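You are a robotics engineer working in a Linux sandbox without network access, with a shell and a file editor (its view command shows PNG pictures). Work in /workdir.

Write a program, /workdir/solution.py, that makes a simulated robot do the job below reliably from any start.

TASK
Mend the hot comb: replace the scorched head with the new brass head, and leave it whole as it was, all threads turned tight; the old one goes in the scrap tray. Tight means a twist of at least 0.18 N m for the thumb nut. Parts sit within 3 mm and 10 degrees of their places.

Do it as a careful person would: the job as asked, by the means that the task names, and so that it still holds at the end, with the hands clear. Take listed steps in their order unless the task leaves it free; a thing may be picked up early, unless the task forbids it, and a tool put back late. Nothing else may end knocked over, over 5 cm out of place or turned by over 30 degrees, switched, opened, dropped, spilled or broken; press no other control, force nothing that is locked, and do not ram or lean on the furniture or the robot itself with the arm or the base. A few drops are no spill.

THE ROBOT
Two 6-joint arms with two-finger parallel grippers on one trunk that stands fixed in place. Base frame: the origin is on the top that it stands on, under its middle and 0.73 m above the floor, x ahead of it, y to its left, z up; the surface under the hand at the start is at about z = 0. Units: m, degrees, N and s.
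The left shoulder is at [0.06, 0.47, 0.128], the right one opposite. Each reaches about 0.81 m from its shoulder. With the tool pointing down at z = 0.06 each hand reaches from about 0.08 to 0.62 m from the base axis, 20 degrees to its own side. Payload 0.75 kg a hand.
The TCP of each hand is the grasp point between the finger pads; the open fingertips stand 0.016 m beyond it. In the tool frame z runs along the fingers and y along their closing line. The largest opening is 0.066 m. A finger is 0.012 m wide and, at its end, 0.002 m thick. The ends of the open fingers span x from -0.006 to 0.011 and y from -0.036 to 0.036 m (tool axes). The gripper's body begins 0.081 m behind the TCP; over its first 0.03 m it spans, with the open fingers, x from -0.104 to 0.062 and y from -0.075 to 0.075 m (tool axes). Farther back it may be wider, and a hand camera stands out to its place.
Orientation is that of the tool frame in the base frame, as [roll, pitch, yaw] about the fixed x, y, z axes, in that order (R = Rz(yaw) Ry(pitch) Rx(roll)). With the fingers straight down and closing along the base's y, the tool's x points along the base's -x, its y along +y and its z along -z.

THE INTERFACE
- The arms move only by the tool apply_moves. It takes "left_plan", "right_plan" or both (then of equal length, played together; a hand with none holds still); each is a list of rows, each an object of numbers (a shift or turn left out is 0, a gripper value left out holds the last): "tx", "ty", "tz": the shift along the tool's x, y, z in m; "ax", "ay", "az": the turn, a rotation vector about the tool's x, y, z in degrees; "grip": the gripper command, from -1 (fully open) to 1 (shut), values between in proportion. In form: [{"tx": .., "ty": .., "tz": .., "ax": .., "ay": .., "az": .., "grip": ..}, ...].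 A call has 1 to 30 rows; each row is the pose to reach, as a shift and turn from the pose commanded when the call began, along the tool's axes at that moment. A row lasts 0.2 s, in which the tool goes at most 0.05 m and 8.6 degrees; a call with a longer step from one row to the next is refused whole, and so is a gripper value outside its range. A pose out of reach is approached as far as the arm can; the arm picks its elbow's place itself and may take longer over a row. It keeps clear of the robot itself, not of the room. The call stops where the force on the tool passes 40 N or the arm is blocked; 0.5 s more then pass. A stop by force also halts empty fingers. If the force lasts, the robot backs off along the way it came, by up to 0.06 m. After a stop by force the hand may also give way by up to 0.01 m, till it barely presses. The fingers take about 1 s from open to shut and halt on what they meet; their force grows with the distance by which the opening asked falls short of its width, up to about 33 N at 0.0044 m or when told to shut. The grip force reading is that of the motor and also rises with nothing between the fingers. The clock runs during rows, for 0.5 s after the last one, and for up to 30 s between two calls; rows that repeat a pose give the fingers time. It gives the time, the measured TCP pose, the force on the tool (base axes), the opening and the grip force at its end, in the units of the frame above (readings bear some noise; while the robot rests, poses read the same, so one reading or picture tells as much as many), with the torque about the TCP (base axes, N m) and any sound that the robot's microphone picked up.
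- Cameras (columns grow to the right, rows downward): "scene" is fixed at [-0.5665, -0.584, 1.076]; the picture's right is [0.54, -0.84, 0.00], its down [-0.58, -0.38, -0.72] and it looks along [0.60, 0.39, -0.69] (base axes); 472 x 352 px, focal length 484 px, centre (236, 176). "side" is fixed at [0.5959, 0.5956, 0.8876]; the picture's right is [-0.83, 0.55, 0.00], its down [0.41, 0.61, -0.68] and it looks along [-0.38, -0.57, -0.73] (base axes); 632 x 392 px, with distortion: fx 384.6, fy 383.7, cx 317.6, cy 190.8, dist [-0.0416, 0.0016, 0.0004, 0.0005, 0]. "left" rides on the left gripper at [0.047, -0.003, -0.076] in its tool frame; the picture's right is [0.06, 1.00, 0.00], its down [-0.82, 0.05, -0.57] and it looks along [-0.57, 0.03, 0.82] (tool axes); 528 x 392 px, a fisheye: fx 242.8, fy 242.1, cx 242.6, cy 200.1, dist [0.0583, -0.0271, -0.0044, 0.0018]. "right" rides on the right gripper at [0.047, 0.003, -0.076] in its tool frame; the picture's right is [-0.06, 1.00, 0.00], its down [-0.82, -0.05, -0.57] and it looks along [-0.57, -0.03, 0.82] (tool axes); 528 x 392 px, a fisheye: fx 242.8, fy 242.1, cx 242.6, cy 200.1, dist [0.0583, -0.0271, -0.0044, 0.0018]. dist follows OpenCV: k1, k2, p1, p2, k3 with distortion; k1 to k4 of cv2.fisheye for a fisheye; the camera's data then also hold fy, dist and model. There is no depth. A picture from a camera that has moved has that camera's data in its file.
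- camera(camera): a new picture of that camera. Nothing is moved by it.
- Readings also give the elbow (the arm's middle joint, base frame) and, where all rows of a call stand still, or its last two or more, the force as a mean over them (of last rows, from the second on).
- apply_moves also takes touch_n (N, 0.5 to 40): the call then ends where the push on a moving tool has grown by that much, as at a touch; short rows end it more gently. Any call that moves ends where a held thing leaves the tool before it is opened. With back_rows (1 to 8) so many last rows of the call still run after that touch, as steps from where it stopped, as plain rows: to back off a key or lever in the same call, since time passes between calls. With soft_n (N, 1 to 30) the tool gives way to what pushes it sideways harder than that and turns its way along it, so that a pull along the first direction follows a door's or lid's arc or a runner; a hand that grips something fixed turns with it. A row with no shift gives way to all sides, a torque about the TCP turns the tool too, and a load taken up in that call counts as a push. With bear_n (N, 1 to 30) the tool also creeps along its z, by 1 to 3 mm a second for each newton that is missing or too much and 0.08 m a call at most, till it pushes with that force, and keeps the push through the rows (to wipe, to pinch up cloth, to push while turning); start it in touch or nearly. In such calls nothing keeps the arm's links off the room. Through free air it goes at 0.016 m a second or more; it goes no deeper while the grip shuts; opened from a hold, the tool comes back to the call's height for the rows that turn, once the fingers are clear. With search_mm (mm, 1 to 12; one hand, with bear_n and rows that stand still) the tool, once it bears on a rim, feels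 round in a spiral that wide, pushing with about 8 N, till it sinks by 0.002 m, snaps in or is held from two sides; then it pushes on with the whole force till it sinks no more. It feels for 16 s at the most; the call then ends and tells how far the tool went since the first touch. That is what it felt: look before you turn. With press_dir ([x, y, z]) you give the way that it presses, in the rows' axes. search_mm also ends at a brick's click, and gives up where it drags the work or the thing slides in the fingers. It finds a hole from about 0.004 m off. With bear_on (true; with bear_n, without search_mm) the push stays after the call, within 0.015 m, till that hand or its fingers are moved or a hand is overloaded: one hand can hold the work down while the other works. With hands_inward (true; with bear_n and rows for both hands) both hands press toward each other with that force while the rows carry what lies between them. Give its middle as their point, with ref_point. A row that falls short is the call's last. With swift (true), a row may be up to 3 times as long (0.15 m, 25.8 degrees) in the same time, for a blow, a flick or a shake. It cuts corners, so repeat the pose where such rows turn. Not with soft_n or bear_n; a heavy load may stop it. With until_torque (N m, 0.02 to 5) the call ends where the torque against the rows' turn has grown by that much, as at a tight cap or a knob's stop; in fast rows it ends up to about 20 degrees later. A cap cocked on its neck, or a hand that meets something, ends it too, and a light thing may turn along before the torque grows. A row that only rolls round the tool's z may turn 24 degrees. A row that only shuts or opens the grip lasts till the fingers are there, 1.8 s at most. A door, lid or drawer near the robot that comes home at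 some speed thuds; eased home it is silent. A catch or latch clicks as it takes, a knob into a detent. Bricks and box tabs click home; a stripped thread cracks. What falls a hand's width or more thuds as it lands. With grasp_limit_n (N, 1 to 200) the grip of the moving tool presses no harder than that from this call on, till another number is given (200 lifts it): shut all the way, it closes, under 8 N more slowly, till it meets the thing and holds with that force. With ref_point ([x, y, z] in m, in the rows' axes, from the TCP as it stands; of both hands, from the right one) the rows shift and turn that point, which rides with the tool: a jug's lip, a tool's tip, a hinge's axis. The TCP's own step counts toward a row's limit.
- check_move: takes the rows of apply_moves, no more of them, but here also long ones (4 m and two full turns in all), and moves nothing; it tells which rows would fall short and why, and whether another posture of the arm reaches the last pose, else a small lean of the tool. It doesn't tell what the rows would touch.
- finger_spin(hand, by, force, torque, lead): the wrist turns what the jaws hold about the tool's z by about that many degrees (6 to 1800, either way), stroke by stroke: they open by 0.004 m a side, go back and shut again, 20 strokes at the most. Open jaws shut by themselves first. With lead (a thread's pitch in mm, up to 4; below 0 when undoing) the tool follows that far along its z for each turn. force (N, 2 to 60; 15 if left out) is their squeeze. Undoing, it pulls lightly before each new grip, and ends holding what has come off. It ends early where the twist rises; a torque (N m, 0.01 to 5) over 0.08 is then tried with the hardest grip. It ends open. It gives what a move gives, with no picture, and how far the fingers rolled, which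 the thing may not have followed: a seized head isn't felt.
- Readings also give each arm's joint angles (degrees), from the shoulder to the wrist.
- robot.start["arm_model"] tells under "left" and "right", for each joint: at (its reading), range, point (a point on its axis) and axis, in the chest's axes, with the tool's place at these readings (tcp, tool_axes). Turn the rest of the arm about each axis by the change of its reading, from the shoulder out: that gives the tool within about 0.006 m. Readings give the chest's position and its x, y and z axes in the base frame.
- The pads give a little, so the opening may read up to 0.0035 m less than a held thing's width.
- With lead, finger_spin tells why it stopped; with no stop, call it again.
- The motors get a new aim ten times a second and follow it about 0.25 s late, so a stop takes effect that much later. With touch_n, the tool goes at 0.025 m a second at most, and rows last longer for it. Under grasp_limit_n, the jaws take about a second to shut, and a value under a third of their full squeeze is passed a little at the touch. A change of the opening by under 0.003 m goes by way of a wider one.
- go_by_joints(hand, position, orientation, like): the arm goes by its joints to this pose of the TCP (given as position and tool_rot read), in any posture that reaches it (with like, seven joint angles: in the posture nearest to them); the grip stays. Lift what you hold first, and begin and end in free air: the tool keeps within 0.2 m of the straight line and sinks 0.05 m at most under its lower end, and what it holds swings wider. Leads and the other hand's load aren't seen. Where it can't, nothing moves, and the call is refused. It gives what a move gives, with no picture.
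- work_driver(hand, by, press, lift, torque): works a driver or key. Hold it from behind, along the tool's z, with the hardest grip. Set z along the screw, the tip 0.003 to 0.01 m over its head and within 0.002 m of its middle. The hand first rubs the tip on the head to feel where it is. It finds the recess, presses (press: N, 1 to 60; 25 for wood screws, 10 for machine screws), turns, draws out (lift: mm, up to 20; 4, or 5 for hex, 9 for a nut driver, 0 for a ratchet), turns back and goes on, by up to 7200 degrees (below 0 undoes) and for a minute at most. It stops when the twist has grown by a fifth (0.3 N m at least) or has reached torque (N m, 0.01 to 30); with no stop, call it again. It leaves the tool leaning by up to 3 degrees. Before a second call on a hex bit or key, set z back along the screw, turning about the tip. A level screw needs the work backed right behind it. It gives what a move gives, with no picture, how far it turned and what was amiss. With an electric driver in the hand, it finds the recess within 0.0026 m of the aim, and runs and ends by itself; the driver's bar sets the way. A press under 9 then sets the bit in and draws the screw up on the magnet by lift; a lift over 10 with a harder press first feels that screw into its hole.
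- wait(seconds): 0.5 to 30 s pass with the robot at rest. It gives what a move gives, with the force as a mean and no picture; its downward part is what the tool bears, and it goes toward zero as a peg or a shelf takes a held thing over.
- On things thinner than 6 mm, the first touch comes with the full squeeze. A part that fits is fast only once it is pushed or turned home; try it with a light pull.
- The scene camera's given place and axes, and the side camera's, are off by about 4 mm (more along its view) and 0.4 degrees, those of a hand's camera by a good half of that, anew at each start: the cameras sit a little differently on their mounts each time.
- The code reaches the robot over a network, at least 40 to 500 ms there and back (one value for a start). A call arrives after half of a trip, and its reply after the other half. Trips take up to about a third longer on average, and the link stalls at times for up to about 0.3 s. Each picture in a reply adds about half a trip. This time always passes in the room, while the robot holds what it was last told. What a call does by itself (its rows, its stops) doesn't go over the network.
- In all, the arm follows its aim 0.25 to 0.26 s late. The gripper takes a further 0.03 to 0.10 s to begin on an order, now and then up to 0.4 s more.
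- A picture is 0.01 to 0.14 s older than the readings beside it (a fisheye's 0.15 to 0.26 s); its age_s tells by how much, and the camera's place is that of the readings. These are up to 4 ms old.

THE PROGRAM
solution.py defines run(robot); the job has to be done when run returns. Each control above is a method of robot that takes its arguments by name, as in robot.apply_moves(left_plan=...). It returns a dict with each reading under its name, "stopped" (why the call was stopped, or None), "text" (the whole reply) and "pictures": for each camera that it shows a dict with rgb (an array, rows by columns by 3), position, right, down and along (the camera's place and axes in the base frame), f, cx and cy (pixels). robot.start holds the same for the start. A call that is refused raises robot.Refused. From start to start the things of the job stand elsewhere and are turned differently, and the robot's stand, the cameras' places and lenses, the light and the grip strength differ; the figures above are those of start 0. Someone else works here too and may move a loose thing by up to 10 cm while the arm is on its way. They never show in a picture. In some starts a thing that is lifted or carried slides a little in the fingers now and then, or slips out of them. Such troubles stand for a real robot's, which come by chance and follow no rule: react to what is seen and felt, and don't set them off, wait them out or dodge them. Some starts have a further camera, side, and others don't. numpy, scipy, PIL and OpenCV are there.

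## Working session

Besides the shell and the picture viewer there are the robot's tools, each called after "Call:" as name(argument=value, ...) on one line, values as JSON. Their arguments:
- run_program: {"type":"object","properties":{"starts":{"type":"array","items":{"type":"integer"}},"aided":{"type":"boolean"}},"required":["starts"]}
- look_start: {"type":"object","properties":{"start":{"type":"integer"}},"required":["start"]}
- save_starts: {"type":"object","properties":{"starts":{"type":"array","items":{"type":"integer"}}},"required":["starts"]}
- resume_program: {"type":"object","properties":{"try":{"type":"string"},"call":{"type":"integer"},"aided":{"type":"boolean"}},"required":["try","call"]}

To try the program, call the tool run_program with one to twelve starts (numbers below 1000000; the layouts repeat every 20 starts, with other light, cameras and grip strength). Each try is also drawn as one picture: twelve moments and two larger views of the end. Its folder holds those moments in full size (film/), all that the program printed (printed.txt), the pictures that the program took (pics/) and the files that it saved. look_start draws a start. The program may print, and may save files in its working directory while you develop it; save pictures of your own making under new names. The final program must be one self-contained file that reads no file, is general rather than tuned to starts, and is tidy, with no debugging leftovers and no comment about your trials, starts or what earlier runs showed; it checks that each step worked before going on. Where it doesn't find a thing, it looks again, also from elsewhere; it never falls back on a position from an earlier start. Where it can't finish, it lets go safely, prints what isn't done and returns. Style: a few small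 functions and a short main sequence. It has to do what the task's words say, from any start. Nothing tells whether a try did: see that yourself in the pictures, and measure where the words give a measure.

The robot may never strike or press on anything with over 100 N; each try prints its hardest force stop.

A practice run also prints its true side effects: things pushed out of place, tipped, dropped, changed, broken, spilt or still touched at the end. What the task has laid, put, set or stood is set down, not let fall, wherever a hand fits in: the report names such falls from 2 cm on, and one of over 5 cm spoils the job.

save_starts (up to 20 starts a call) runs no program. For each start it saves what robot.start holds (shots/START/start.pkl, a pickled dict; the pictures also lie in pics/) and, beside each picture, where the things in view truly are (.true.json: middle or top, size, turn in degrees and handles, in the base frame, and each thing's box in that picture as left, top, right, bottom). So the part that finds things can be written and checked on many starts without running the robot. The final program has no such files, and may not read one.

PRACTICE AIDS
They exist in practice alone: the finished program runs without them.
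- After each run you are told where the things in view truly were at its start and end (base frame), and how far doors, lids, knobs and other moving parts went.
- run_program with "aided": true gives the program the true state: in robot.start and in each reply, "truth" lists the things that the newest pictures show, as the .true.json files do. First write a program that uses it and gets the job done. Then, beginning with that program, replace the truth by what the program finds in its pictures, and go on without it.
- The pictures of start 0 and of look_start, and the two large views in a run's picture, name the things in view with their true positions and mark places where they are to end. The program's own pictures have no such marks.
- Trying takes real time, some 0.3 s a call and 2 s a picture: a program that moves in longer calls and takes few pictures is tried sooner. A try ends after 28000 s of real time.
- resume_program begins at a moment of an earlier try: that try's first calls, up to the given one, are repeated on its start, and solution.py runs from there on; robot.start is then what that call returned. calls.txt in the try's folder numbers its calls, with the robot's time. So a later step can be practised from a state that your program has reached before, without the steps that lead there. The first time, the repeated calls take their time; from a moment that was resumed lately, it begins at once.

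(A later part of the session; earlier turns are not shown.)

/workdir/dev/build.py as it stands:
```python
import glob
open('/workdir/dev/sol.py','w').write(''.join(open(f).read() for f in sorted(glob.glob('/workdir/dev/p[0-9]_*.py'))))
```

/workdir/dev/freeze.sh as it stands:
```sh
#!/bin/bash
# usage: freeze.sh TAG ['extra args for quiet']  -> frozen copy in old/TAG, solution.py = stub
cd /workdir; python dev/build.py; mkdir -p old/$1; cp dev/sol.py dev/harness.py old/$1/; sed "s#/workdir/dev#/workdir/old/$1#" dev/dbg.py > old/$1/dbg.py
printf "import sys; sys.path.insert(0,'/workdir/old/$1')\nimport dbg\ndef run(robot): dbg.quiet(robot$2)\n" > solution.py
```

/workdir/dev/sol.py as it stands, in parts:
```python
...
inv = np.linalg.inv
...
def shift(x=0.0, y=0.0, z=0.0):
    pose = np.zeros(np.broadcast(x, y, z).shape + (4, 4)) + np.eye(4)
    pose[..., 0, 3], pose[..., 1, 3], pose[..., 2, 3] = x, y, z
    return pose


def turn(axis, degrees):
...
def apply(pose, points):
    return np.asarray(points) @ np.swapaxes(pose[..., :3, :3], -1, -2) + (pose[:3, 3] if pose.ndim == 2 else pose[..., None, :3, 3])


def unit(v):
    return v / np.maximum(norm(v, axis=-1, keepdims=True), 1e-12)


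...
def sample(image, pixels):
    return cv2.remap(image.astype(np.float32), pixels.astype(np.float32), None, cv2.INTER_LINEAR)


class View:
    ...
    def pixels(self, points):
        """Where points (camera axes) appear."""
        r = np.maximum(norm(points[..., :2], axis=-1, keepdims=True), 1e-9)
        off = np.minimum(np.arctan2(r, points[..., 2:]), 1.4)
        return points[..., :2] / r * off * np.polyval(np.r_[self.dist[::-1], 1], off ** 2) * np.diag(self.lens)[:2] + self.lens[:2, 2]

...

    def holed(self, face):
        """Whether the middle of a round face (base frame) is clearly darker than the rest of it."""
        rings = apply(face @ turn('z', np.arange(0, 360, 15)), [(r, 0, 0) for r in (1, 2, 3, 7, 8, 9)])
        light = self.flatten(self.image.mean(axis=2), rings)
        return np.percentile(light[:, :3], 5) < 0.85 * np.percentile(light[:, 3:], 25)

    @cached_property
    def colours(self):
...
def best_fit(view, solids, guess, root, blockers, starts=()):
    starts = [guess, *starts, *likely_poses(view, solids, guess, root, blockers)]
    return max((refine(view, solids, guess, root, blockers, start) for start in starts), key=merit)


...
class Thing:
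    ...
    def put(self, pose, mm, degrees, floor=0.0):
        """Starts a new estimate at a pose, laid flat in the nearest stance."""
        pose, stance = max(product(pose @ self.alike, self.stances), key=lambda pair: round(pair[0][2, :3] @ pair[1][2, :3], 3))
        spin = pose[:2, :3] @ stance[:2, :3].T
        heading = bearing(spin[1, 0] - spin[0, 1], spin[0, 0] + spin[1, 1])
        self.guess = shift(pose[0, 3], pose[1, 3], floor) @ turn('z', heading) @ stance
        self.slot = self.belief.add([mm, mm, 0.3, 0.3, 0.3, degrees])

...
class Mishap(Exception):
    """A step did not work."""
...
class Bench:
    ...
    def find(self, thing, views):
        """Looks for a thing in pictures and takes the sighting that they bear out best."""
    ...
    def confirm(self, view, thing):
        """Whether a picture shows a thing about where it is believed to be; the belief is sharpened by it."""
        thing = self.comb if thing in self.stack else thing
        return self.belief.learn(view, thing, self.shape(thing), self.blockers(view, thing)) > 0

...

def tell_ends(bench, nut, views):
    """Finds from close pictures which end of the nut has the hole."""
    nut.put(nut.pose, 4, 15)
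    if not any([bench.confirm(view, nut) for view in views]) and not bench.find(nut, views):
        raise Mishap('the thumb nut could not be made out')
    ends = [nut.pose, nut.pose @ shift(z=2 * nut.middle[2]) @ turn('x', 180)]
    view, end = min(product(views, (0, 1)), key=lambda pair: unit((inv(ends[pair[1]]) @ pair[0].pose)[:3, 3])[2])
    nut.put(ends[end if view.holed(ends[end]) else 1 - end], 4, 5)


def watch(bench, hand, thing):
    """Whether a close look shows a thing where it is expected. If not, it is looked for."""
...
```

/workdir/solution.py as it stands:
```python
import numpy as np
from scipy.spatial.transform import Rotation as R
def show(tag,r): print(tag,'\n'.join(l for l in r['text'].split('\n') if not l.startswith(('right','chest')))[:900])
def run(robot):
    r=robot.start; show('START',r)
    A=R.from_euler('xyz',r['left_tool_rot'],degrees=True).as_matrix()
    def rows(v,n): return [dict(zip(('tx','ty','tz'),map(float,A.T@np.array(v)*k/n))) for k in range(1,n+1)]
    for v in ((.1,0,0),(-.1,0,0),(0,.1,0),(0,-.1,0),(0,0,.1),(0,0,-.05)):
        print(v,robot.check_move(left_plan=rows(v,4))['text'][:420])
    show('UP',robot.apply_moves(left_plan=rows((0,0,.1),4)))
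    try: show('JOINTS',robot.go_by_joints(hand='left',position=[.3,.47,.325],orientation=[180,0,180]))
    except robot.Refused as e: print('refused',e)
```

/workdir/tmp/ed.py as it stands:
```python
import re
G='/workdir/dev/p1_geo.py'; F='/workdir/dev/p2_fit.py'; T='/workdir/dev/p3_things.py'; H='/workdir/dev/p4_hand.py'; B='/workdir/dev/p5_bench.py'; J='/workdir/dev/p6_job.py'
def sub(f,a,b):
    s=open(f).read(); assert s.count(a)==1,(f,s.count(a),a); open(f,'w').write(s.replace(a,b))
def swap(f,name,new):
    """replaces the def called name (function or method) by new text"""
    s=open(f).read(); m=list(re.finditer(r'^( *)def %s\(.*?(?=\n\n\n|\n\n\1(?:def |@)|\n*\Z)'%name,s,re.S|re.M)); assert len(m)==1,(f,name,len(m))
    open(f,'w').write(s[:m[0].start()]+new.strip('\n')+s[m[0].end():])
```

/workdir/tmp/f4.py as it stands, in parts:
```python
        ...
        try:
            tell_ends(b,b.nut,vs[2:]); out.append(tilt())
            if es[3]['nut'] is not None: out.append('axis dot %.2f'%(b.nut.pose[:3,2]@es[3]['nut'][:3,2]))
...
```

View /workdir/tmp/a.png

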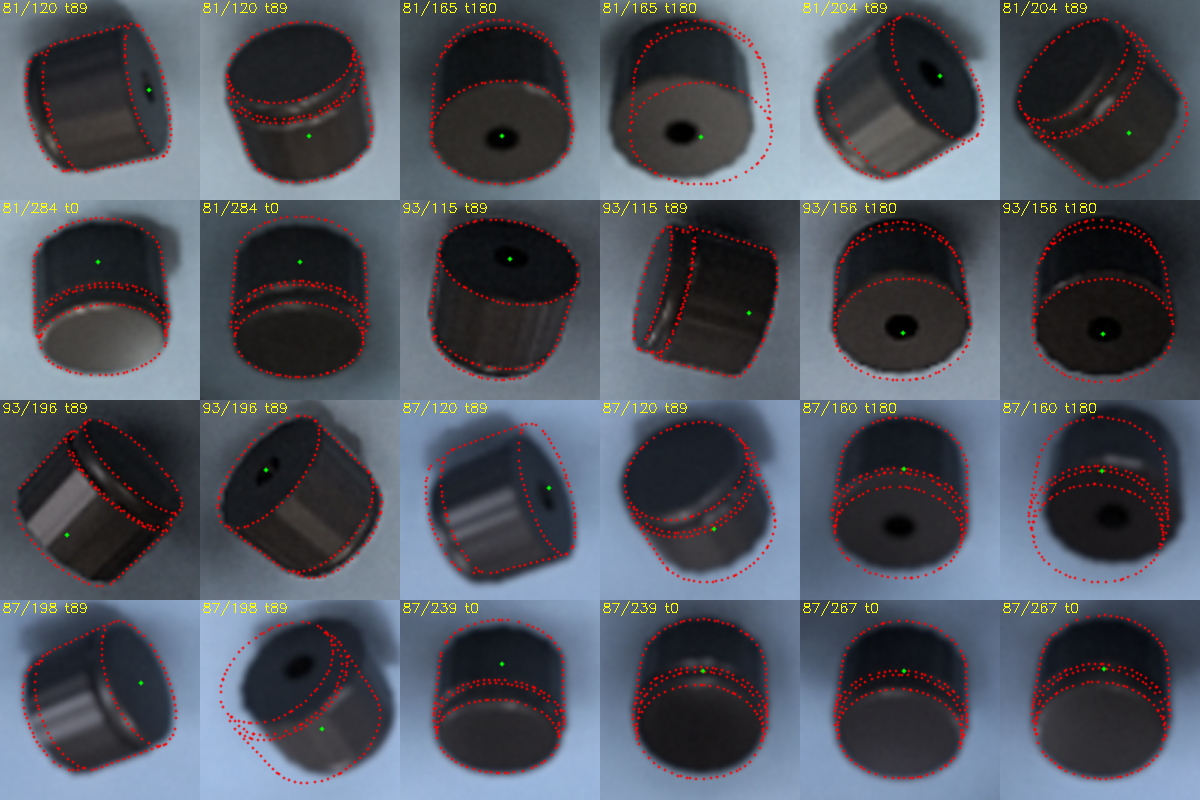

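```bash
cd /workdir/tmp; python - <<'E'
from ed import *
swap(J,'tell_ends','''
def tell_ends(bench, nut, views):
    """Finds from close pictures which end of the nut has the hole."""
    nut.put(nut.pose, 4, 15)
    if not any([bench.confirm(view, nut) for view in views]) and not bench.find(nut, views):
        raise Mishap('the thumb nut could not be made out')
    ends = [nut.pose, nut.pose @ shift(z=2 * nut.middle[2]) @ turn('x', 180)]
    view, end = min(product(views, (0, 1)), key=lambda pair: unit((inv(ends[pair[1]]) @ pair[0].pose)[:3, 3])[2])
    face = best_fit(view, nut.solids, inv(view.pose) @ ends[end], 3 * np.eye(6), view.blockers)[1]
    nut.put(ends[end if view.holed(face) else 1 - end], 4, 5)
''')
swap(F,'holed','''
    def holed(self, face):
        """Whether the middle of a round face (camera axes) is clearly darker than the rest of it."""
        rings = apply(face @ turn('z', np.arange(0, 360, 15)), [(r, 0, 0) for r in (1, 2, 3, 7, 8, 9)])
        light = sample(self.image.mean(axis=2), self.pixels(rings))
        return np.percentile(light[:, :3], 5) < 0.85 * np.percentile(light[:, 3:], 25)
''')
E
cd ..; python dev/build.py; cd tmp; timeout 550 python f4.py 81 93 87 2>&1 | cut -c1-220; cd ..; dev/freeze.sh 021; cat solution.py
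```

```text
81 (120, 'stance1') truth t 89 [ 13. 174.  13.] ['t90 [  4. 178.  13.]', 't90 [  3. 176.  13.]', 'axis dot 1.00'] 4s
81 (165, 'stance2') truth t 180 [ 349. -156.   10.] ['t180 [ 343. -156.   10.]', 't180 [ 340. -157.   10.]', 'axis dot 1.00'] 4s
81 (204, 'stance1') truth t 89 [ 252. -236.   13.] ['t90 [ 247. -243.   13.]', 't90 [ 245. -242.   13.]', 'axis dot 1.00'] 4s
81 (246, 'stance0') truth t 0 [ 290. -336.   10.] ['t0 [ 344. -274.   10.]', 'the thumb nut could not be made out'] 3s
81 (284, 'dropped') truth t 0 [ 161. -351.   10.] ['t0 [ 153. -355.   10.]', 't0 [ 153. -355.   10.]'] 2s
93 (115, 'stance1') truth t 89 [  12. -181.   13.] ['t90 [  13. -183.   13.]', 't90 [  13. -182.   13.]', 'axis dot 1.00'] 3s
93 (156, 'stance2') truth t 180 [ 278. -399.   10.] ['t0 [ 280. -401.   10.]', 't180 [ 280. -401.   10.]', 'axis dot 1.00'] 4s
93 (196, 'stance1') truth t 89 [  46. -248.   13.] ['t90 [  49. -250.   13.]', 't90 [  49. -249.   13.]', 'axis dot 1.00'] 4s
87 (120, 'stance1') truth t 89 [117. 136.  13.] ['t0 [461. -18.  10.]', 't90 [122. 140.  13.]', 'axis dot 1.00'] 5s
87 (160, 'stance2') truth t 180 [152.  19.  10.] ['t0 [156.  20.  10.]', 't180 [155.  20.  10.]', 'axis dot 1.00'] 4s
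87 (198, 'stance1') truth t 89 [105. 137.  13.] ['t90 [106. 137.  13.]', 't90 [106. 136.  13.]', 'axis dot 1.00'] 4s
87 (239, 'stance0') truth t 0 [151.  19.  10.] ['t0 [157.  18.  10.]', 't0 [158.  18.  10.]', 'axis dot 1.00'] 4s
87 (267, 'dropped') truth t 0 [122. 221.  10.] ['t0 [127. 222.  10.]', 't0 [126. 222.  10.]'] 3s
import sys; sys.path.insert(0,'/workdir/old/021')
import dbg
def run(robot): dbg.quiet(robot)
```

```bash
cd /workdir; cp dev/sol.py solution.py; python -c "import solution"
```

```text
(no output)
```

Call:
run_program(starts=[103,104])

```text
start 103: the program ran to its end; ended at 862 s after 374 calls; force stops 0; side effects: none; picture: runs/021_start103/film.png
truly, at the start (base frame, m): brass head middle [0.212, 0.109, 0.036], turned 168.0 degrees; heat guard middle [0.138, 0.079, 0.213], turned -100.0 degrees; thumb nut middle [0.14, 0.091, 0.229], turned -100.0 degrees; scorched head middle [0.138, 0.078, 0.171], turned -100.0 degrees; scrap top [0.194, 0.336, 0.004], turned -100.0 degrees; leaflet middle [0.363, 0.337, 0.133], turned -90.0 degrees; scrap tray middle [0.194, 0.336, 0.013], turned -100.0 degrees
truly, at the end (base frame, m): brass head middle [0.138, 0.078, 0.171], turned -100.0 degrees; heat guard middle [0.138, 0.079, 0.213], turned -101.0 degrees; thumb nut middle [0.14, 0.092, 0.229], turned 5.0 degrees; scorched head middle [0.195, 0.339, 0.04], turned 51.0 degrees; scrap top [0.194, 0.336, 0.004], turned -100.0 degrees; leaflet middle [0.363, 0.337, 0.133], turned -90.0 degrees; scrap tray middle [0.194, 0.336, 0.013], turned -100.0 degrees
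The comb is mended.

start 104: the program ran to its end; ended at 743 s after 376 calls; force stops 0; side effects: none; picture: runs/021_start104/film.png
truly, at the start (base frame, m): brass head middle [0.294, -0.08, 0.036], turned 100.0 degrees; heat guard middle [0.244, -0.027, 0.213], turned -100.0 degrees; thumb nut middle [0.246, -0.015, 0.229], turned -100.0 degrees; scorched head middle [0.244, -0.028, 0.171], turned -100.0 degrees; scrap top [0.301, 0.23, 0.004], turned -100.0 degrees; black hair swatch middle [0.262, 0.41, 0.009], turned 176.0 degrees; scrap tray middle [0.301, 0.23, 0.013], turned -100.0 degrees; leaflet middle [0.529, 0.211, 0.133], turned -89.0 degrees; peg block middle [0.212, -0.201, 0.017], turned -100.0 degrees
truly, at the end (base frame, m): brass head middle [0.244, -0.028, 0.171], turned -97.0 degrees; heat guard middle [0.245, -0.027, 0.213], turned -96.0 degrees; thumb nut middle [0.246, -0.015, 0.229], turned 62.0 degrees; scorched head middle [0.304, 0.24, 0.04], turned -10.0 degrees; scrap top [0.301, 0.23, 0.004], turned -100.0 degrees; black hair swatch middle [0.262, 0.41, 0.009], turned 176.0 degrees; scrap tray middle [0.301, 0.23, 0.013], turned -100.0 degrees; leaflet middle [0.529, 0.211, 0.133], turned -89.0 degrees; peg block middle [0.212, -0.201, 0.017], turned -100.0 degrees
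The comb is mended.
```

View /workdir/runs/021_start104/film.png

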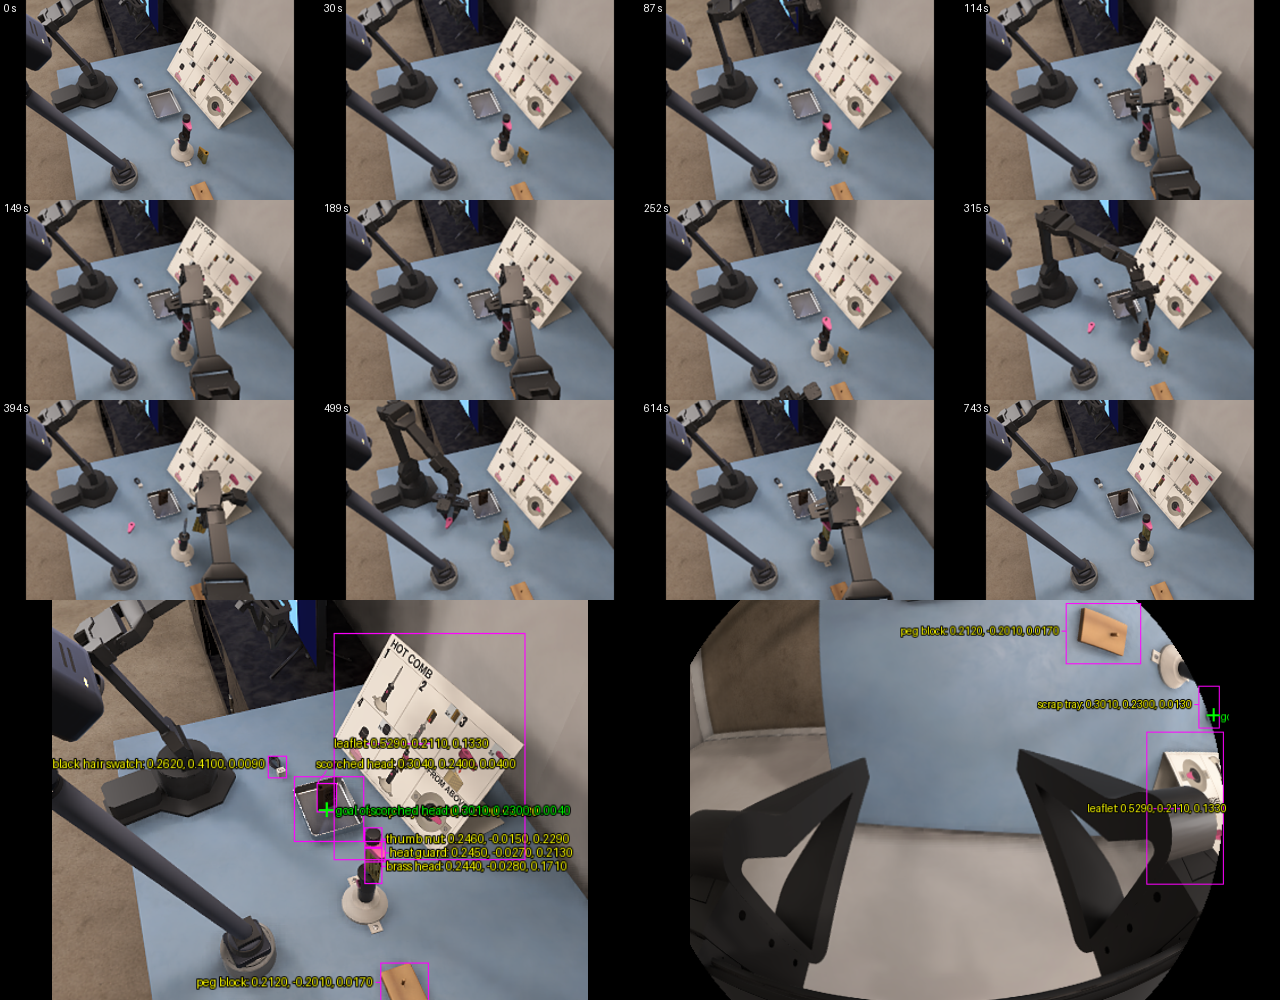

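```bash
cd /workdir; ls runs/021_start104; cp solution.py old/fallback_021.py; tail -30 runs/021_start104/calls.txt | cut -c1-150
```

```text
calls.txt
film
film.png
pics
printed.txt
solution.py
347 681.9 s apply_moves
348 685.5 s apply_moves
349 686.8 s apply_moves
350 690.3 s apply_moves
351 691.5 s apply_moves
352 695.0 s apply_moves
353 696.1 s apply_moves
354 700.6 s apply_moves
355 701.8 s apply_moves
356 705.3 s apply_moves
357 706.5 s apply_moves
358 707.6 s apply_moves
359 708.9 s apply_moves
360 712.5 s apply_moves
361 713.6 s apply_moves
362 717.2 s apply_moves
363 718.4 s apply_moves
364 719.5 s apply_moves
365 720.9 s apply_moves
366 725.1 s apply_moves
367 726.0 s apply_moves
368 727.0 s apply_moves
369 727.9 s apply_moves
370 729.5 s apply_moves
371 731.2 s apply_moves
372 733.4 s apply_moves
373 733.6 s camera
374 737.9 s apply_moves
375 741.2 s apply_moves
376 742.8 s apply_moves
```

```bash
cd /workdir; dev/freeze.sh 022; cat solution.py
```

```text
import sys; sys.path.insert(0,'/workdir/old/022')
import dbg
def run(robot): dbg.quiet(robot)
```

Call:
run_program(starts=[120,121,122,125,126,128,129,130,132,135,136,139], aided=true)

```text
start 120: the program ran to its end; ended at 1005 s after 636 calls; force stops 0; side effects: none; picture: runs/022_start120/film.png
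truly, at the start (base frame, m): brass head middle [0.076, -0.257, 0.007], turned -7.0 degrees; heat guard middle [0.173, -0.027, 0.213], turned -100.0 degrees; thumb nut middle [0.175, -0.015, 0.229], turned -100.0 degrees; scorched head middle [0.173, -0.028, 0.171], turned -100.0 degrees; scrap top [0.23, 0.23, 0.004], turned -100.0 degrees; black hair swatch middle [0.191, 0.41, 0.009], turned 176.0 degrees; leaflet middle [0.422, 0.185, 0.133], turned -105.0 degrees; scrap tray middle [0.23, 0.23, 0.013], turned -100.0 degrees
truly, at the end (base frame, m): brass head middle [0.172, -0.028, 0.171], turned -102.0 degrees; heat guard middle [0.173, -0.027, 0.213], turned -102.0 degrees; thumb nut middle [0.175, -0.015, 0.229], turned 172.0 degrees; scorched head middle [0.223, 0.223, 0.04], turned 5.0 degrees; scrap top [0.23, 0.23, 0.004], turned -100.0 degrees; black hair swatch middle [0.191, 0.41, 0.009], turned 176.0 degrees; leaflet middle [0.422, 0.185, 0.133], turned -105.0 degrees; scrap tray middle [0.23, 0.23, 0.013], turned -100.0 degrees
[212] MISHAP ('the brass head slipped out of the fingers',) 
[305] MISHAP ('the brass head is not on its seat',) 
[454] MISHAP ('the thumb nut is not tight yet',) 
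[478] MISHAP ('the thumb nut is not tight yet',) 
[505] MISHAP ('the thumb nut is not tight yet',) 
[529] MISHAP ('the thumb nut is not tight yet',) 
[556] MISHAP ('the thumb nut is not tight yet',) 
[583] MISHAP ('the thumb nut is not tight yet',) 
[607] MISHAP ('the thumb nut is not tight yet',) 
[633] MISHAP ('the thumb nut is not tight yet',) 
Not done: fit and tighten the thumb nut

start 121: the program ran to its end; ended at 723 s after 387 calls; force stops 0; side effects: none; picture: runs/022_start121/film.png
truly, at the start (base frame, m): brass head middle [0.174, 0.033, 0.036], turned 121.0 degrees; heat guard middle [0.138, -0.063, 0.213], turned -100.0 degrees; thumb nut middle [0.14, -0.05, 0.229], turned -100.0 degrees; scorched head middle [0.138, -0.063, 0.171], turned -100.0 degrees; scrap top [0.195, 0.194, 0.004], turned -100.0 degrees; black hair swatch middle [0.156, 0.374, 0.009], turned 176.0 degrees; leaflet middle [0.429, 0.19, 0.133], turned -82.0 degrees; scrap tray middle [0.195, 0.194, 0.013], turned -100.0 degrees; peg block middle [0.106, -0.237, 0.017], turned -100.0 degrees
truly, at the end (base frame, m): brass head middle [0.137, -0.063, 0.171], turned -100.0 degrees; heat guard middle [0.138, -0.062, 0.213], turned -100.0 degrees; thumb nut middle [0.14, -0.05, 0.229], turned -175.0 degrees; scorched head middle [0.199, 0.19, 0.04], turned -26.0 degrees; scrap top [0.195, 0.194, 0.004], turned -100.0 degrees; black hair swatch middle [0.156, 0.374, 0.009], turned 176.0 degrees; leaflet middle [0.429, 0.19, 0.133], turned -82.0 degrees; scrap tray middle [0.195, 0.194, 0.013], turned -100.0 degrees; peg block middle [0.106, -0.237, 0.017], turned -100.0 degrees
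The comb is mended.

start 122: the program ran to its end; ended at 672 s after 344 calls; force stops 0; side effects: none; picture: runs/022_start122/film.png
truly, at the start (base frame, m): brass head middle [0.082, -0.077, 0.036], turned -106.0 degrees; heat guard middle [0.138, -0.133, 0.213], turned -100.0 degrees; thumb nut middle [0.14, -0.121, 0.229], turned -100.0 degrees; scorched head middle [0.138, -0.134, 0.171], turned -100.0 degrees; scrap top [0.195, 0.124, 0.004], turned -100.0 degrees; black hair swatch middle [0.156, 0.304, 0.009], turned 176.0 degrees; peg block middle [0.106, -0.307, 0.017], turned -100.0 degrees; leaflet middle [0.443, 0.12, 0.133], turned -112.0 degrees
truly, at the end (base frame, m): brass head middle [0.137, -0.134, 0.171], turned -100.0 degrees; heat guard middle [0.138, -0.133, 0.213], turned -100.0 degrees; thumb nut middle [0.14, -0.121, 0.229], turned -137.0 degrees; scorched head middle [0.196, 0.13, 0.04], turned -55.0 degrees; scrap top [0.195, 0.124, 0.004], turned -100.0 degrees; black hair swatch middle [0.156, 0.304, 0.009], turned 176.0 degrees; peg block middle [0.106, -0.307, 0.017], turned -100.0 degrees; leaflet middle [0.443, 0.12, 0.133], turned -112.0 degrees
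The comb is mended.

start 125: the program ran to its end; ended at 579 s after 292 calls; force stops 0; side effects: none; picture: runs/022_start125/film.png
truly, at the start (base frame, m): brass head middle [0.3, -0.158, 0.007], turned 165.0 degrees; heat guard middle [0.244, -0.098, 0.213], turned -100.0 degrees; thumb nut middle [0.246, -0.085, 0.229], turned -100.0 degrees; scorched head middle [0.244, -0.099, 0.171], turned -100.0 degrees; scrap top [0.301, 0.159, 0.004], turned -100.0 degrees; black hair swatch middle [0.262, 0.339, 0.009], turned 176.0 degrees; peg block middle [0.212, -0.272, 0.017], turned -100.0 degrees; scrap tray middle [0.301, 0.159, 0.013], turned -100.0 degrees; leaflet middle [0.499, 0.143, 0.133], turned -104.0 degrees
truly, at the end (base frame, m): brass head middle [0.244, -0.098, 0.171], turned -101.0 degrees; heat guard middle [-0.173, -0.099, 0.006], turned 24.0 degrees; thumb nut middle [0.07, -0.248, 0.01], turned 148.0 degrees; scorched head middle [0.302, 0.154, 0.04], turned -86.0 degrees; scrap top [0.301, 0.159, 0.004], turned -100.0 degrees; black hair swatch middle [0.262, 0.339, 0.009], turned 176.0 degrees; peg block middle [0.212, -0.272, 0.017], turned -100.0 degrees; scrap tray middle [0.301, 0.159, 0.013], turned -100.0 degrees
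[125] MISHAP ('the heat guard slipped out of the fingers',) 
[191] MISHAP ('the brass head slipped out of the fingers',) 
     opt inf     opt inf[289] MISHAP ('no hand can get at the heat guard',) 
     opt inf     opt inf[289] MISHAP ('no hand can get at the heat guard',) 
     opt inf     opt inf[289] MISHAP ('no hand can get at the heat guard',) 
     opt inf     opt inf[289] MISHAP ('no hand can get at the heat guard',) 
     opt inf     opt inf[289] MISHAP ('no hand can get at the heat guard',) 
     opt inf     opt inf[289] MISHAP ('no hand can get at the heat guard',) 
     opt inf     opt inf[289] MISHAP ('no hand can get at the heat guard',) 
     opt inf     opt inf[289] MISHAP ('no hand can get at the heat guard',) 
Not done: fit the heat guard; fit and tighten the thumb nut

start 126: the program ran to its end; ended at 698 s after 411 calls; force stops 0; side effects: none; picture: runs/022_start126/film.png
truly, at the start (base frame, m): brass head middle [0.362, -0.064, 0.036], turned 76.0 degrees; heat guard middle [0.314, -0.027, 0.213], turned -100.0 degrees; thumb nut middle [0.317, -0.015, 0.229], turned -100.0 degrees; scorched head middle [0.314, -0.028, 0.171], turned -100.0 degrees; scrap top [0.372, 0.23, 0.004], turned -100.0 degrees; black hair swatch middle [0.333, 0.41, 0.009], turned 176.0 degrees; scrap tray middle [0.372, 0.23, 0.013], turned -100.0 degrees; peg block middle [0.283, -0.201, 0.017], turned -100.0 degrees
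truly, at the end (base frame, m): brass head middle [0.315, -0.027, 0.171], turned -101.0 degrees; heat guard middle [0.315, -0.027, 0.213], turned -100.0 degrees; thumb nut middle [0.317, -0.015, 0.229], turned -84.0 degrees; scorched head middle [0.374, 0.228, 0.04], turned -70.0 degrees; scrap top [0.372, 0.23, 0.004], turned -100.0 degrees; black hair swatch middle [0.333, 0.41, 0.009], turned 176.0 degrees; scrap tray middle [0.372, 0.23, 0.013], turned -100.0 degrees; peg block middle [0.283, -0.201, 0.017], turned -100.0 degrees
The comb is mended.

start 128: the program ran to its end; ended at 765 s after 355 calls; force stops 1, the hardest at 54 N; side effects: none; picture: runs/022_start128/film.png
truly, at the start (base frame, m): brass head middle [0.197, -0.087, 0.036], turned -121.0 degrees; heat guard middle [0.138, -0.133, 0.213], turned -100.0 degrees; thumb nut middle [0.14, -0.121, 0.229], turned -100.0 degrees; scorched head middle [0.138, -0.134, 0.171], turned -100.0 degrees; scrap top [0.195, 0.124, 0.004], turned -100.0 degrees; black hair swatch middle [0.156, 0.304, 0.009], turned 176.0 degrees; peg block middle [0.106, -0.307, 0.017], turned -100.0 degrees
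truly, at the end (base frame, m): brass head middle [0.136, -0.133, 0.171], turned -106.0 degrees; heat guard middle [0.137, -0.133, 0.213], turned -101.0 degrees; thumb nut middle [0.14, -0.121, 0.229], turned -152.0 degrees; scorched head middle [0.191, 0.127, 0.04], turned -55.0 degrees; scrap top [0.195, 0.124, 0.004], turned -100.0 degrees; black hair swatch middle [0.156, 0.304, 0.009], turned 176.0 degrees; peg block middle [0.106, -0.307, 0.017], turned -100.0 degrees
[219] MISHAP ('stopped in row 15 (right hand): the force on the tool passed its limit at 54 N (the readings are from after the stop); the commanded pose is now 
The comb is mended.

start 129: the program ran to its end; ended at 925 s after 469 calls; force stops 0; side effects: none; picture: runs/022_start129/film.png
truly, at the start (base frame, m): brass head middle [0.482, -0.144, 0.007], turned -129.0 degrees; heat guard middle [0.314, 0.043, 0.213], turned -100.0 degrees; thumb nut middle [0.317, 0.056, 0.229], turned -100.0 degrees; scorched head middle [0.314, 0.043, 0.171], turned -100.0 degrees; scrap top [0.372, 0.3, 0.004], turned -100.0 degrees; scrap tray middle [0.372, 0.3, 0.013], turned -100.0 degrees; leaflet middle [0.574, 0.263, 0.133], turned -93.0 degrees
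truly, at the end (base frame, m): brass head middle [0.315, 0.043, 0.171], turned -100.0 degrees; heat guard middle [0.314, 0.045, 0.213], turned -104.0 degrees; thumb nut middle [0.317, 0.056, 0.229], turned 150.0 degrees; scorched head middle [0.375, 0.3, 0.04], turned 6.0 degrees; scrap top [0.372, 0.3, 0.004], turned -100.0 degrees; scrap tray middle [0.372, 0.3, 0.013], turned -100.0 degrees; leaflet middle [0.574, 0.263, 0.133], turned -93.0 degrees
[177] MISHAP ('the brass head slipped out of the fingers',) 
[210] MISHAP ('the brass head slipped out of the fingers',) 
The comb is mended.

start 130: the program ran to its end; ended at 871 s after 501 calls; force stops 0; side effects: none; picture: runs/022_start130/film.png
truly, at the start (base frame, m): brass head middle [0.186, -0.182, 0.036], turned -125.0 degrees; heat guard middle [0.138, -0.063, 0.213], turned -100.0 degrees; thumb nut middle [0.14, -0.05, 0.229], turned -100.0 degrees; scorched head middle [0.138, -0.063, 0.171], turned -100.0 degrees; scrap top [0.195, 0.194, 0.004], turned -100.0 degrees; black hair swatch middle [0.156, 0.374, 0.009], turned 176.0 degrees; leaflet middle [0.436, 0.2, 0.133], turned -93.0 degrees; peg block middle [0.243, -0.183, 0.017], turned -83.0 degrees; scrap tray middle [0.195, 0.194, 0.013], turned -100.0 degrees
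truly, at the end (base frame, m): brass head middle [0.138, -0.063, 0.171], turned -100.0 degrees; heat guard middle [0.138, -0.062, 0.213], turned -101.0 degrees; thumb nut middle [0.016, 0.12, 0.013], turned -30.0 degrees; scorched head middle [0.195, 0.191, 0.04], turned -8.0 degrees; scrap top [0.195, 0.194, 0.004], turned -100.0 degrees; black hair swatch middle [0.156, 0.374, 0.009], turned 176.0 degrees; leaflet middle [0.436, 0.2, 0.133], turned -93.0 degrees; peg block middle [0.243, -0.183, 0.017], turned -83.0 degrees; scrap tray middle [0.195, 0.194, 0.013], turned -100.0 degrees
[330] MISHAP ('the fingers missed the thumb nut',) 
[353] MISHAP ('the fingers missed the thumb nut',) 
[376] MISHAP ('the fingers missed the thumb nut',) 
[398] MISHAP ('the fingers missed the thumb nut',) 
[421] MISHAP ('the fingers missed the thumb nut',) 
[444] MISHAP ('the fingers missed the thumb nut',) 
[468] MISHAP ('the fingers missed the thumb nut',) 
[492] MISHAP ('the fingers missed the thumb nut',) 
Not done: fit and tighten the thumb nut

start 132: the program ran to its end; ended at 686 s after 330 calls; force stops 0; side effects: none; picture: runs/022_start132/film.png
truly, at the start (base frame, m): brass head middle [0.05, -0.312, 0.036], turned 168.0 degrees; heat guard middle [0.173, -0.098, 0.213], turned -100.0 degrees; thumb nut middle [0.175, -0.085, 0.229], turned -100.0 degrees; scorched head middle [0.173, -0.099, 0.171], turned -100.0 degrees; scrap top [0.23, 0.159, 0.004], turned -100.0 degrees; black hair swatch middle [0.191, 0.339, 0.009], turned 176.0 degrees; peg block middle [0.141, -0.272, 0.017], turned -100.0 degrees; leaflet middle [0.456, 0.168, 0.133], turned -101.0 degrees
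truly, at the end (base frame, m): brass head middle [0.173, -0.098, 0.171], turned -100.0 degrees; heat guard middle [0.213, -0.415, 0.006], turned -66.0 degrees; thumb nut middle [0.016, -0.217, 0.01], turned -54.0 degrees; scorched head middle [0.229, 0.156, 0.04], turned -26.0 degrees; scrap top [0.23, 0.159, 0.004], turned -100.0 degrees; black hair swatch middle [0.191, 0.339, 0.009], turned 176.0 degrees; peg block middle [0.141, -0.272, 0.017], turned -100.0 degrees; leaflet middle [0.456, 0.168, 0.133], turned -101.0 degrees
[246] MISHAP ('the fingers missed the heat guard',) 
[257] MISHAP ('the fingers missed the heat guard',) 
[268] MISHAP ('the fingers missed the heat guard',) 
[279] MISHAP ('the fingers missed the heat guard',) 
[290] MISHAP ('the fingers missed the heat guard',) 
[301] MISHAP ('the fingers missed the heat guard',) 
[312] MISHAP ('the fingers missed the heat guard',) 
[323] MISHAP ('the fingers missed the heat guard',) 
Not done: fit the heat guard; fit and tighten the thumb nut

start 135: the program ran to its end; ended at 647 s after 357 calls; force stops 0; side effects: none; picture: runs/022_start135/film.png
truly, at the start (base frame, m): brass head middle [0.099, -0.092, 0.036], turned -27.0 degrees; heat guard middle [0.173, -0.098, 0.213], turned -100.0 degrees; thumb nut middle [0.175, -0.085, 0.229], turned -100.0 degrees; scorched head middle [0.173, -0.099, 0.171], turned -100.0 degrees; scrap top [0.23, 0.159, 0.004], turned -100.0 degrees; black hair swatch middle [0.191, 0.339, 0.009], turned 176.0 degrees; peg block middle [0.141, -0.272, 0.017], turned -100.0 degrees; leaflet middle [0.451, 0.136, 0.133], turned -89.0 degrees; scrap tray middle [0.23, 0.159, 0.013], turned -100.0 degrees
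truly, at the end (base frame, m): brass head middle [0.172, -0.099, 0.171], turned -100.0 degrees; heat guard middle [0.173, -0.098, 0.213], turned -100.0 degrees; thumb nut middle [0.175, -0.085, 0.229], turned -155.0 degrees; scorched head middle [0.226, 0.156, 0.04], turned -26.0 degrees; scrap top [0.23, 0.159, 0.004], turned -100.0 degrees; black hair swatch middle [0.191, 0.339, 0.009], turned 176.0 degrees; peg block middle [0.141, -0.272, 0.017], turned -100.0 degrees; leaflet middle [0.451, 0.136, 0.133], turned -89.0 degrees
The comb is mended.

start 136: the program ran to its end; ended at 694 s after 386 calls; force stops 0; side effects: none; picture: runs/022_start136/film.png
truly, at the start (base frame, m): brass head middle [0.126, -0.01, 0.023], turned -119.0 degrees; heat guard middle [0.208, 0.008, 0.213], turned -100.0 degrees; thumb nut middle [0.211, 0.021, 0.229], turned -100.0 degrees; scorched head middle [0.208, 0.007, 0.171], turned -100.0 degrees; scrap top [0.265, 0.265, 0.004], turned -100.0 degrees; black hair swatch middle [0.227, 0.445, 0.009], turned 176.0 degrees; leaflet middle [0.487, 0.251, 0.133], turned -107.0 degrees; scrap tray middle [0.265, 0.265, 0.013], turned -100.0 degrees
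truly, at the end (base frame, m): brass head middle [0.209, 0.008, 0.171], turned -101.0 degrees; heat guard middle [0.208, 0.009, 0.213], turned -101.0 degrees; thumb nut middle [0.211, 0.021, 0.229], turned 41.0 degrees; scorched head middle [0.265, 0.258, 0.04], turned 4.0 degrees; scrap top [0.265, 0.265, 0.004], turned -100.0 degrees; black hair swatch middle [0.227, 0.445, 0.009], turned 176.0 degrees; leaflet middle [0.487, 0.251, 0.133], turned -107.0 degrees; scrap tray middle [0.265, 0.265, 0.013], turned -100.0 degrees
The comb is mended.

start 139: the program ran to its end; ended at 1149 s after 549 calls; force stops 0; side effects: none; picture: runs/022_start139/film.png
truly, at the start (base frame, m): brass head middle [0.138, -0.131, 0.007], turned 40.0 degrees; heat guard middle [0.314, -0.098, 0.213], turned -100.0 degrees; thumb nut middle [0.317, -0.085, 0.229], turned -100.0 degrees; scorched head middle [0.314, -0.099, 0.171], turned -100.0 degrees; scrap top [0.372, 0.159, 0.004], turned -100.0 degrees; black hair swatch middle [0.333, 0.339, 0.009], turned 176.0 degrees; peg block middle [0.211, -0.236, 0.017], turned -72.0 degrees; scrap tray middle [0.372, 0.159, 0.013], turned -100.0 degrees
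truly, at the end (base frame, m): brass head middle [0.315, -0.099, 0.171], turned -100.0 degrees; heat guard middle [0.315, -0.097, 0.213], turned -99.0 degrees; thumb nut middle [0.317, -0.085, 0.229], turned -168.0 degrees; scorched head middle [0.372, 0.158, 0.04], turned -84.0 degrees; scrap top [0.372, 0.159, 0.004], turned -100.0 degrees; black hair swatch middle [0.333, 0.339, 0.009], turned 176.0 degrees; peg block middle [0.211, -0.236, 0.017], turned -72.0 degrees
[183] MISHAP ('the brass head slipped out of the fingers',) 
[237] MISHAP ('the brass head slipped out of the fingers',) 
[405] MISHAP ('the thumb nut went past the rod',) 
The comb is mended.
```

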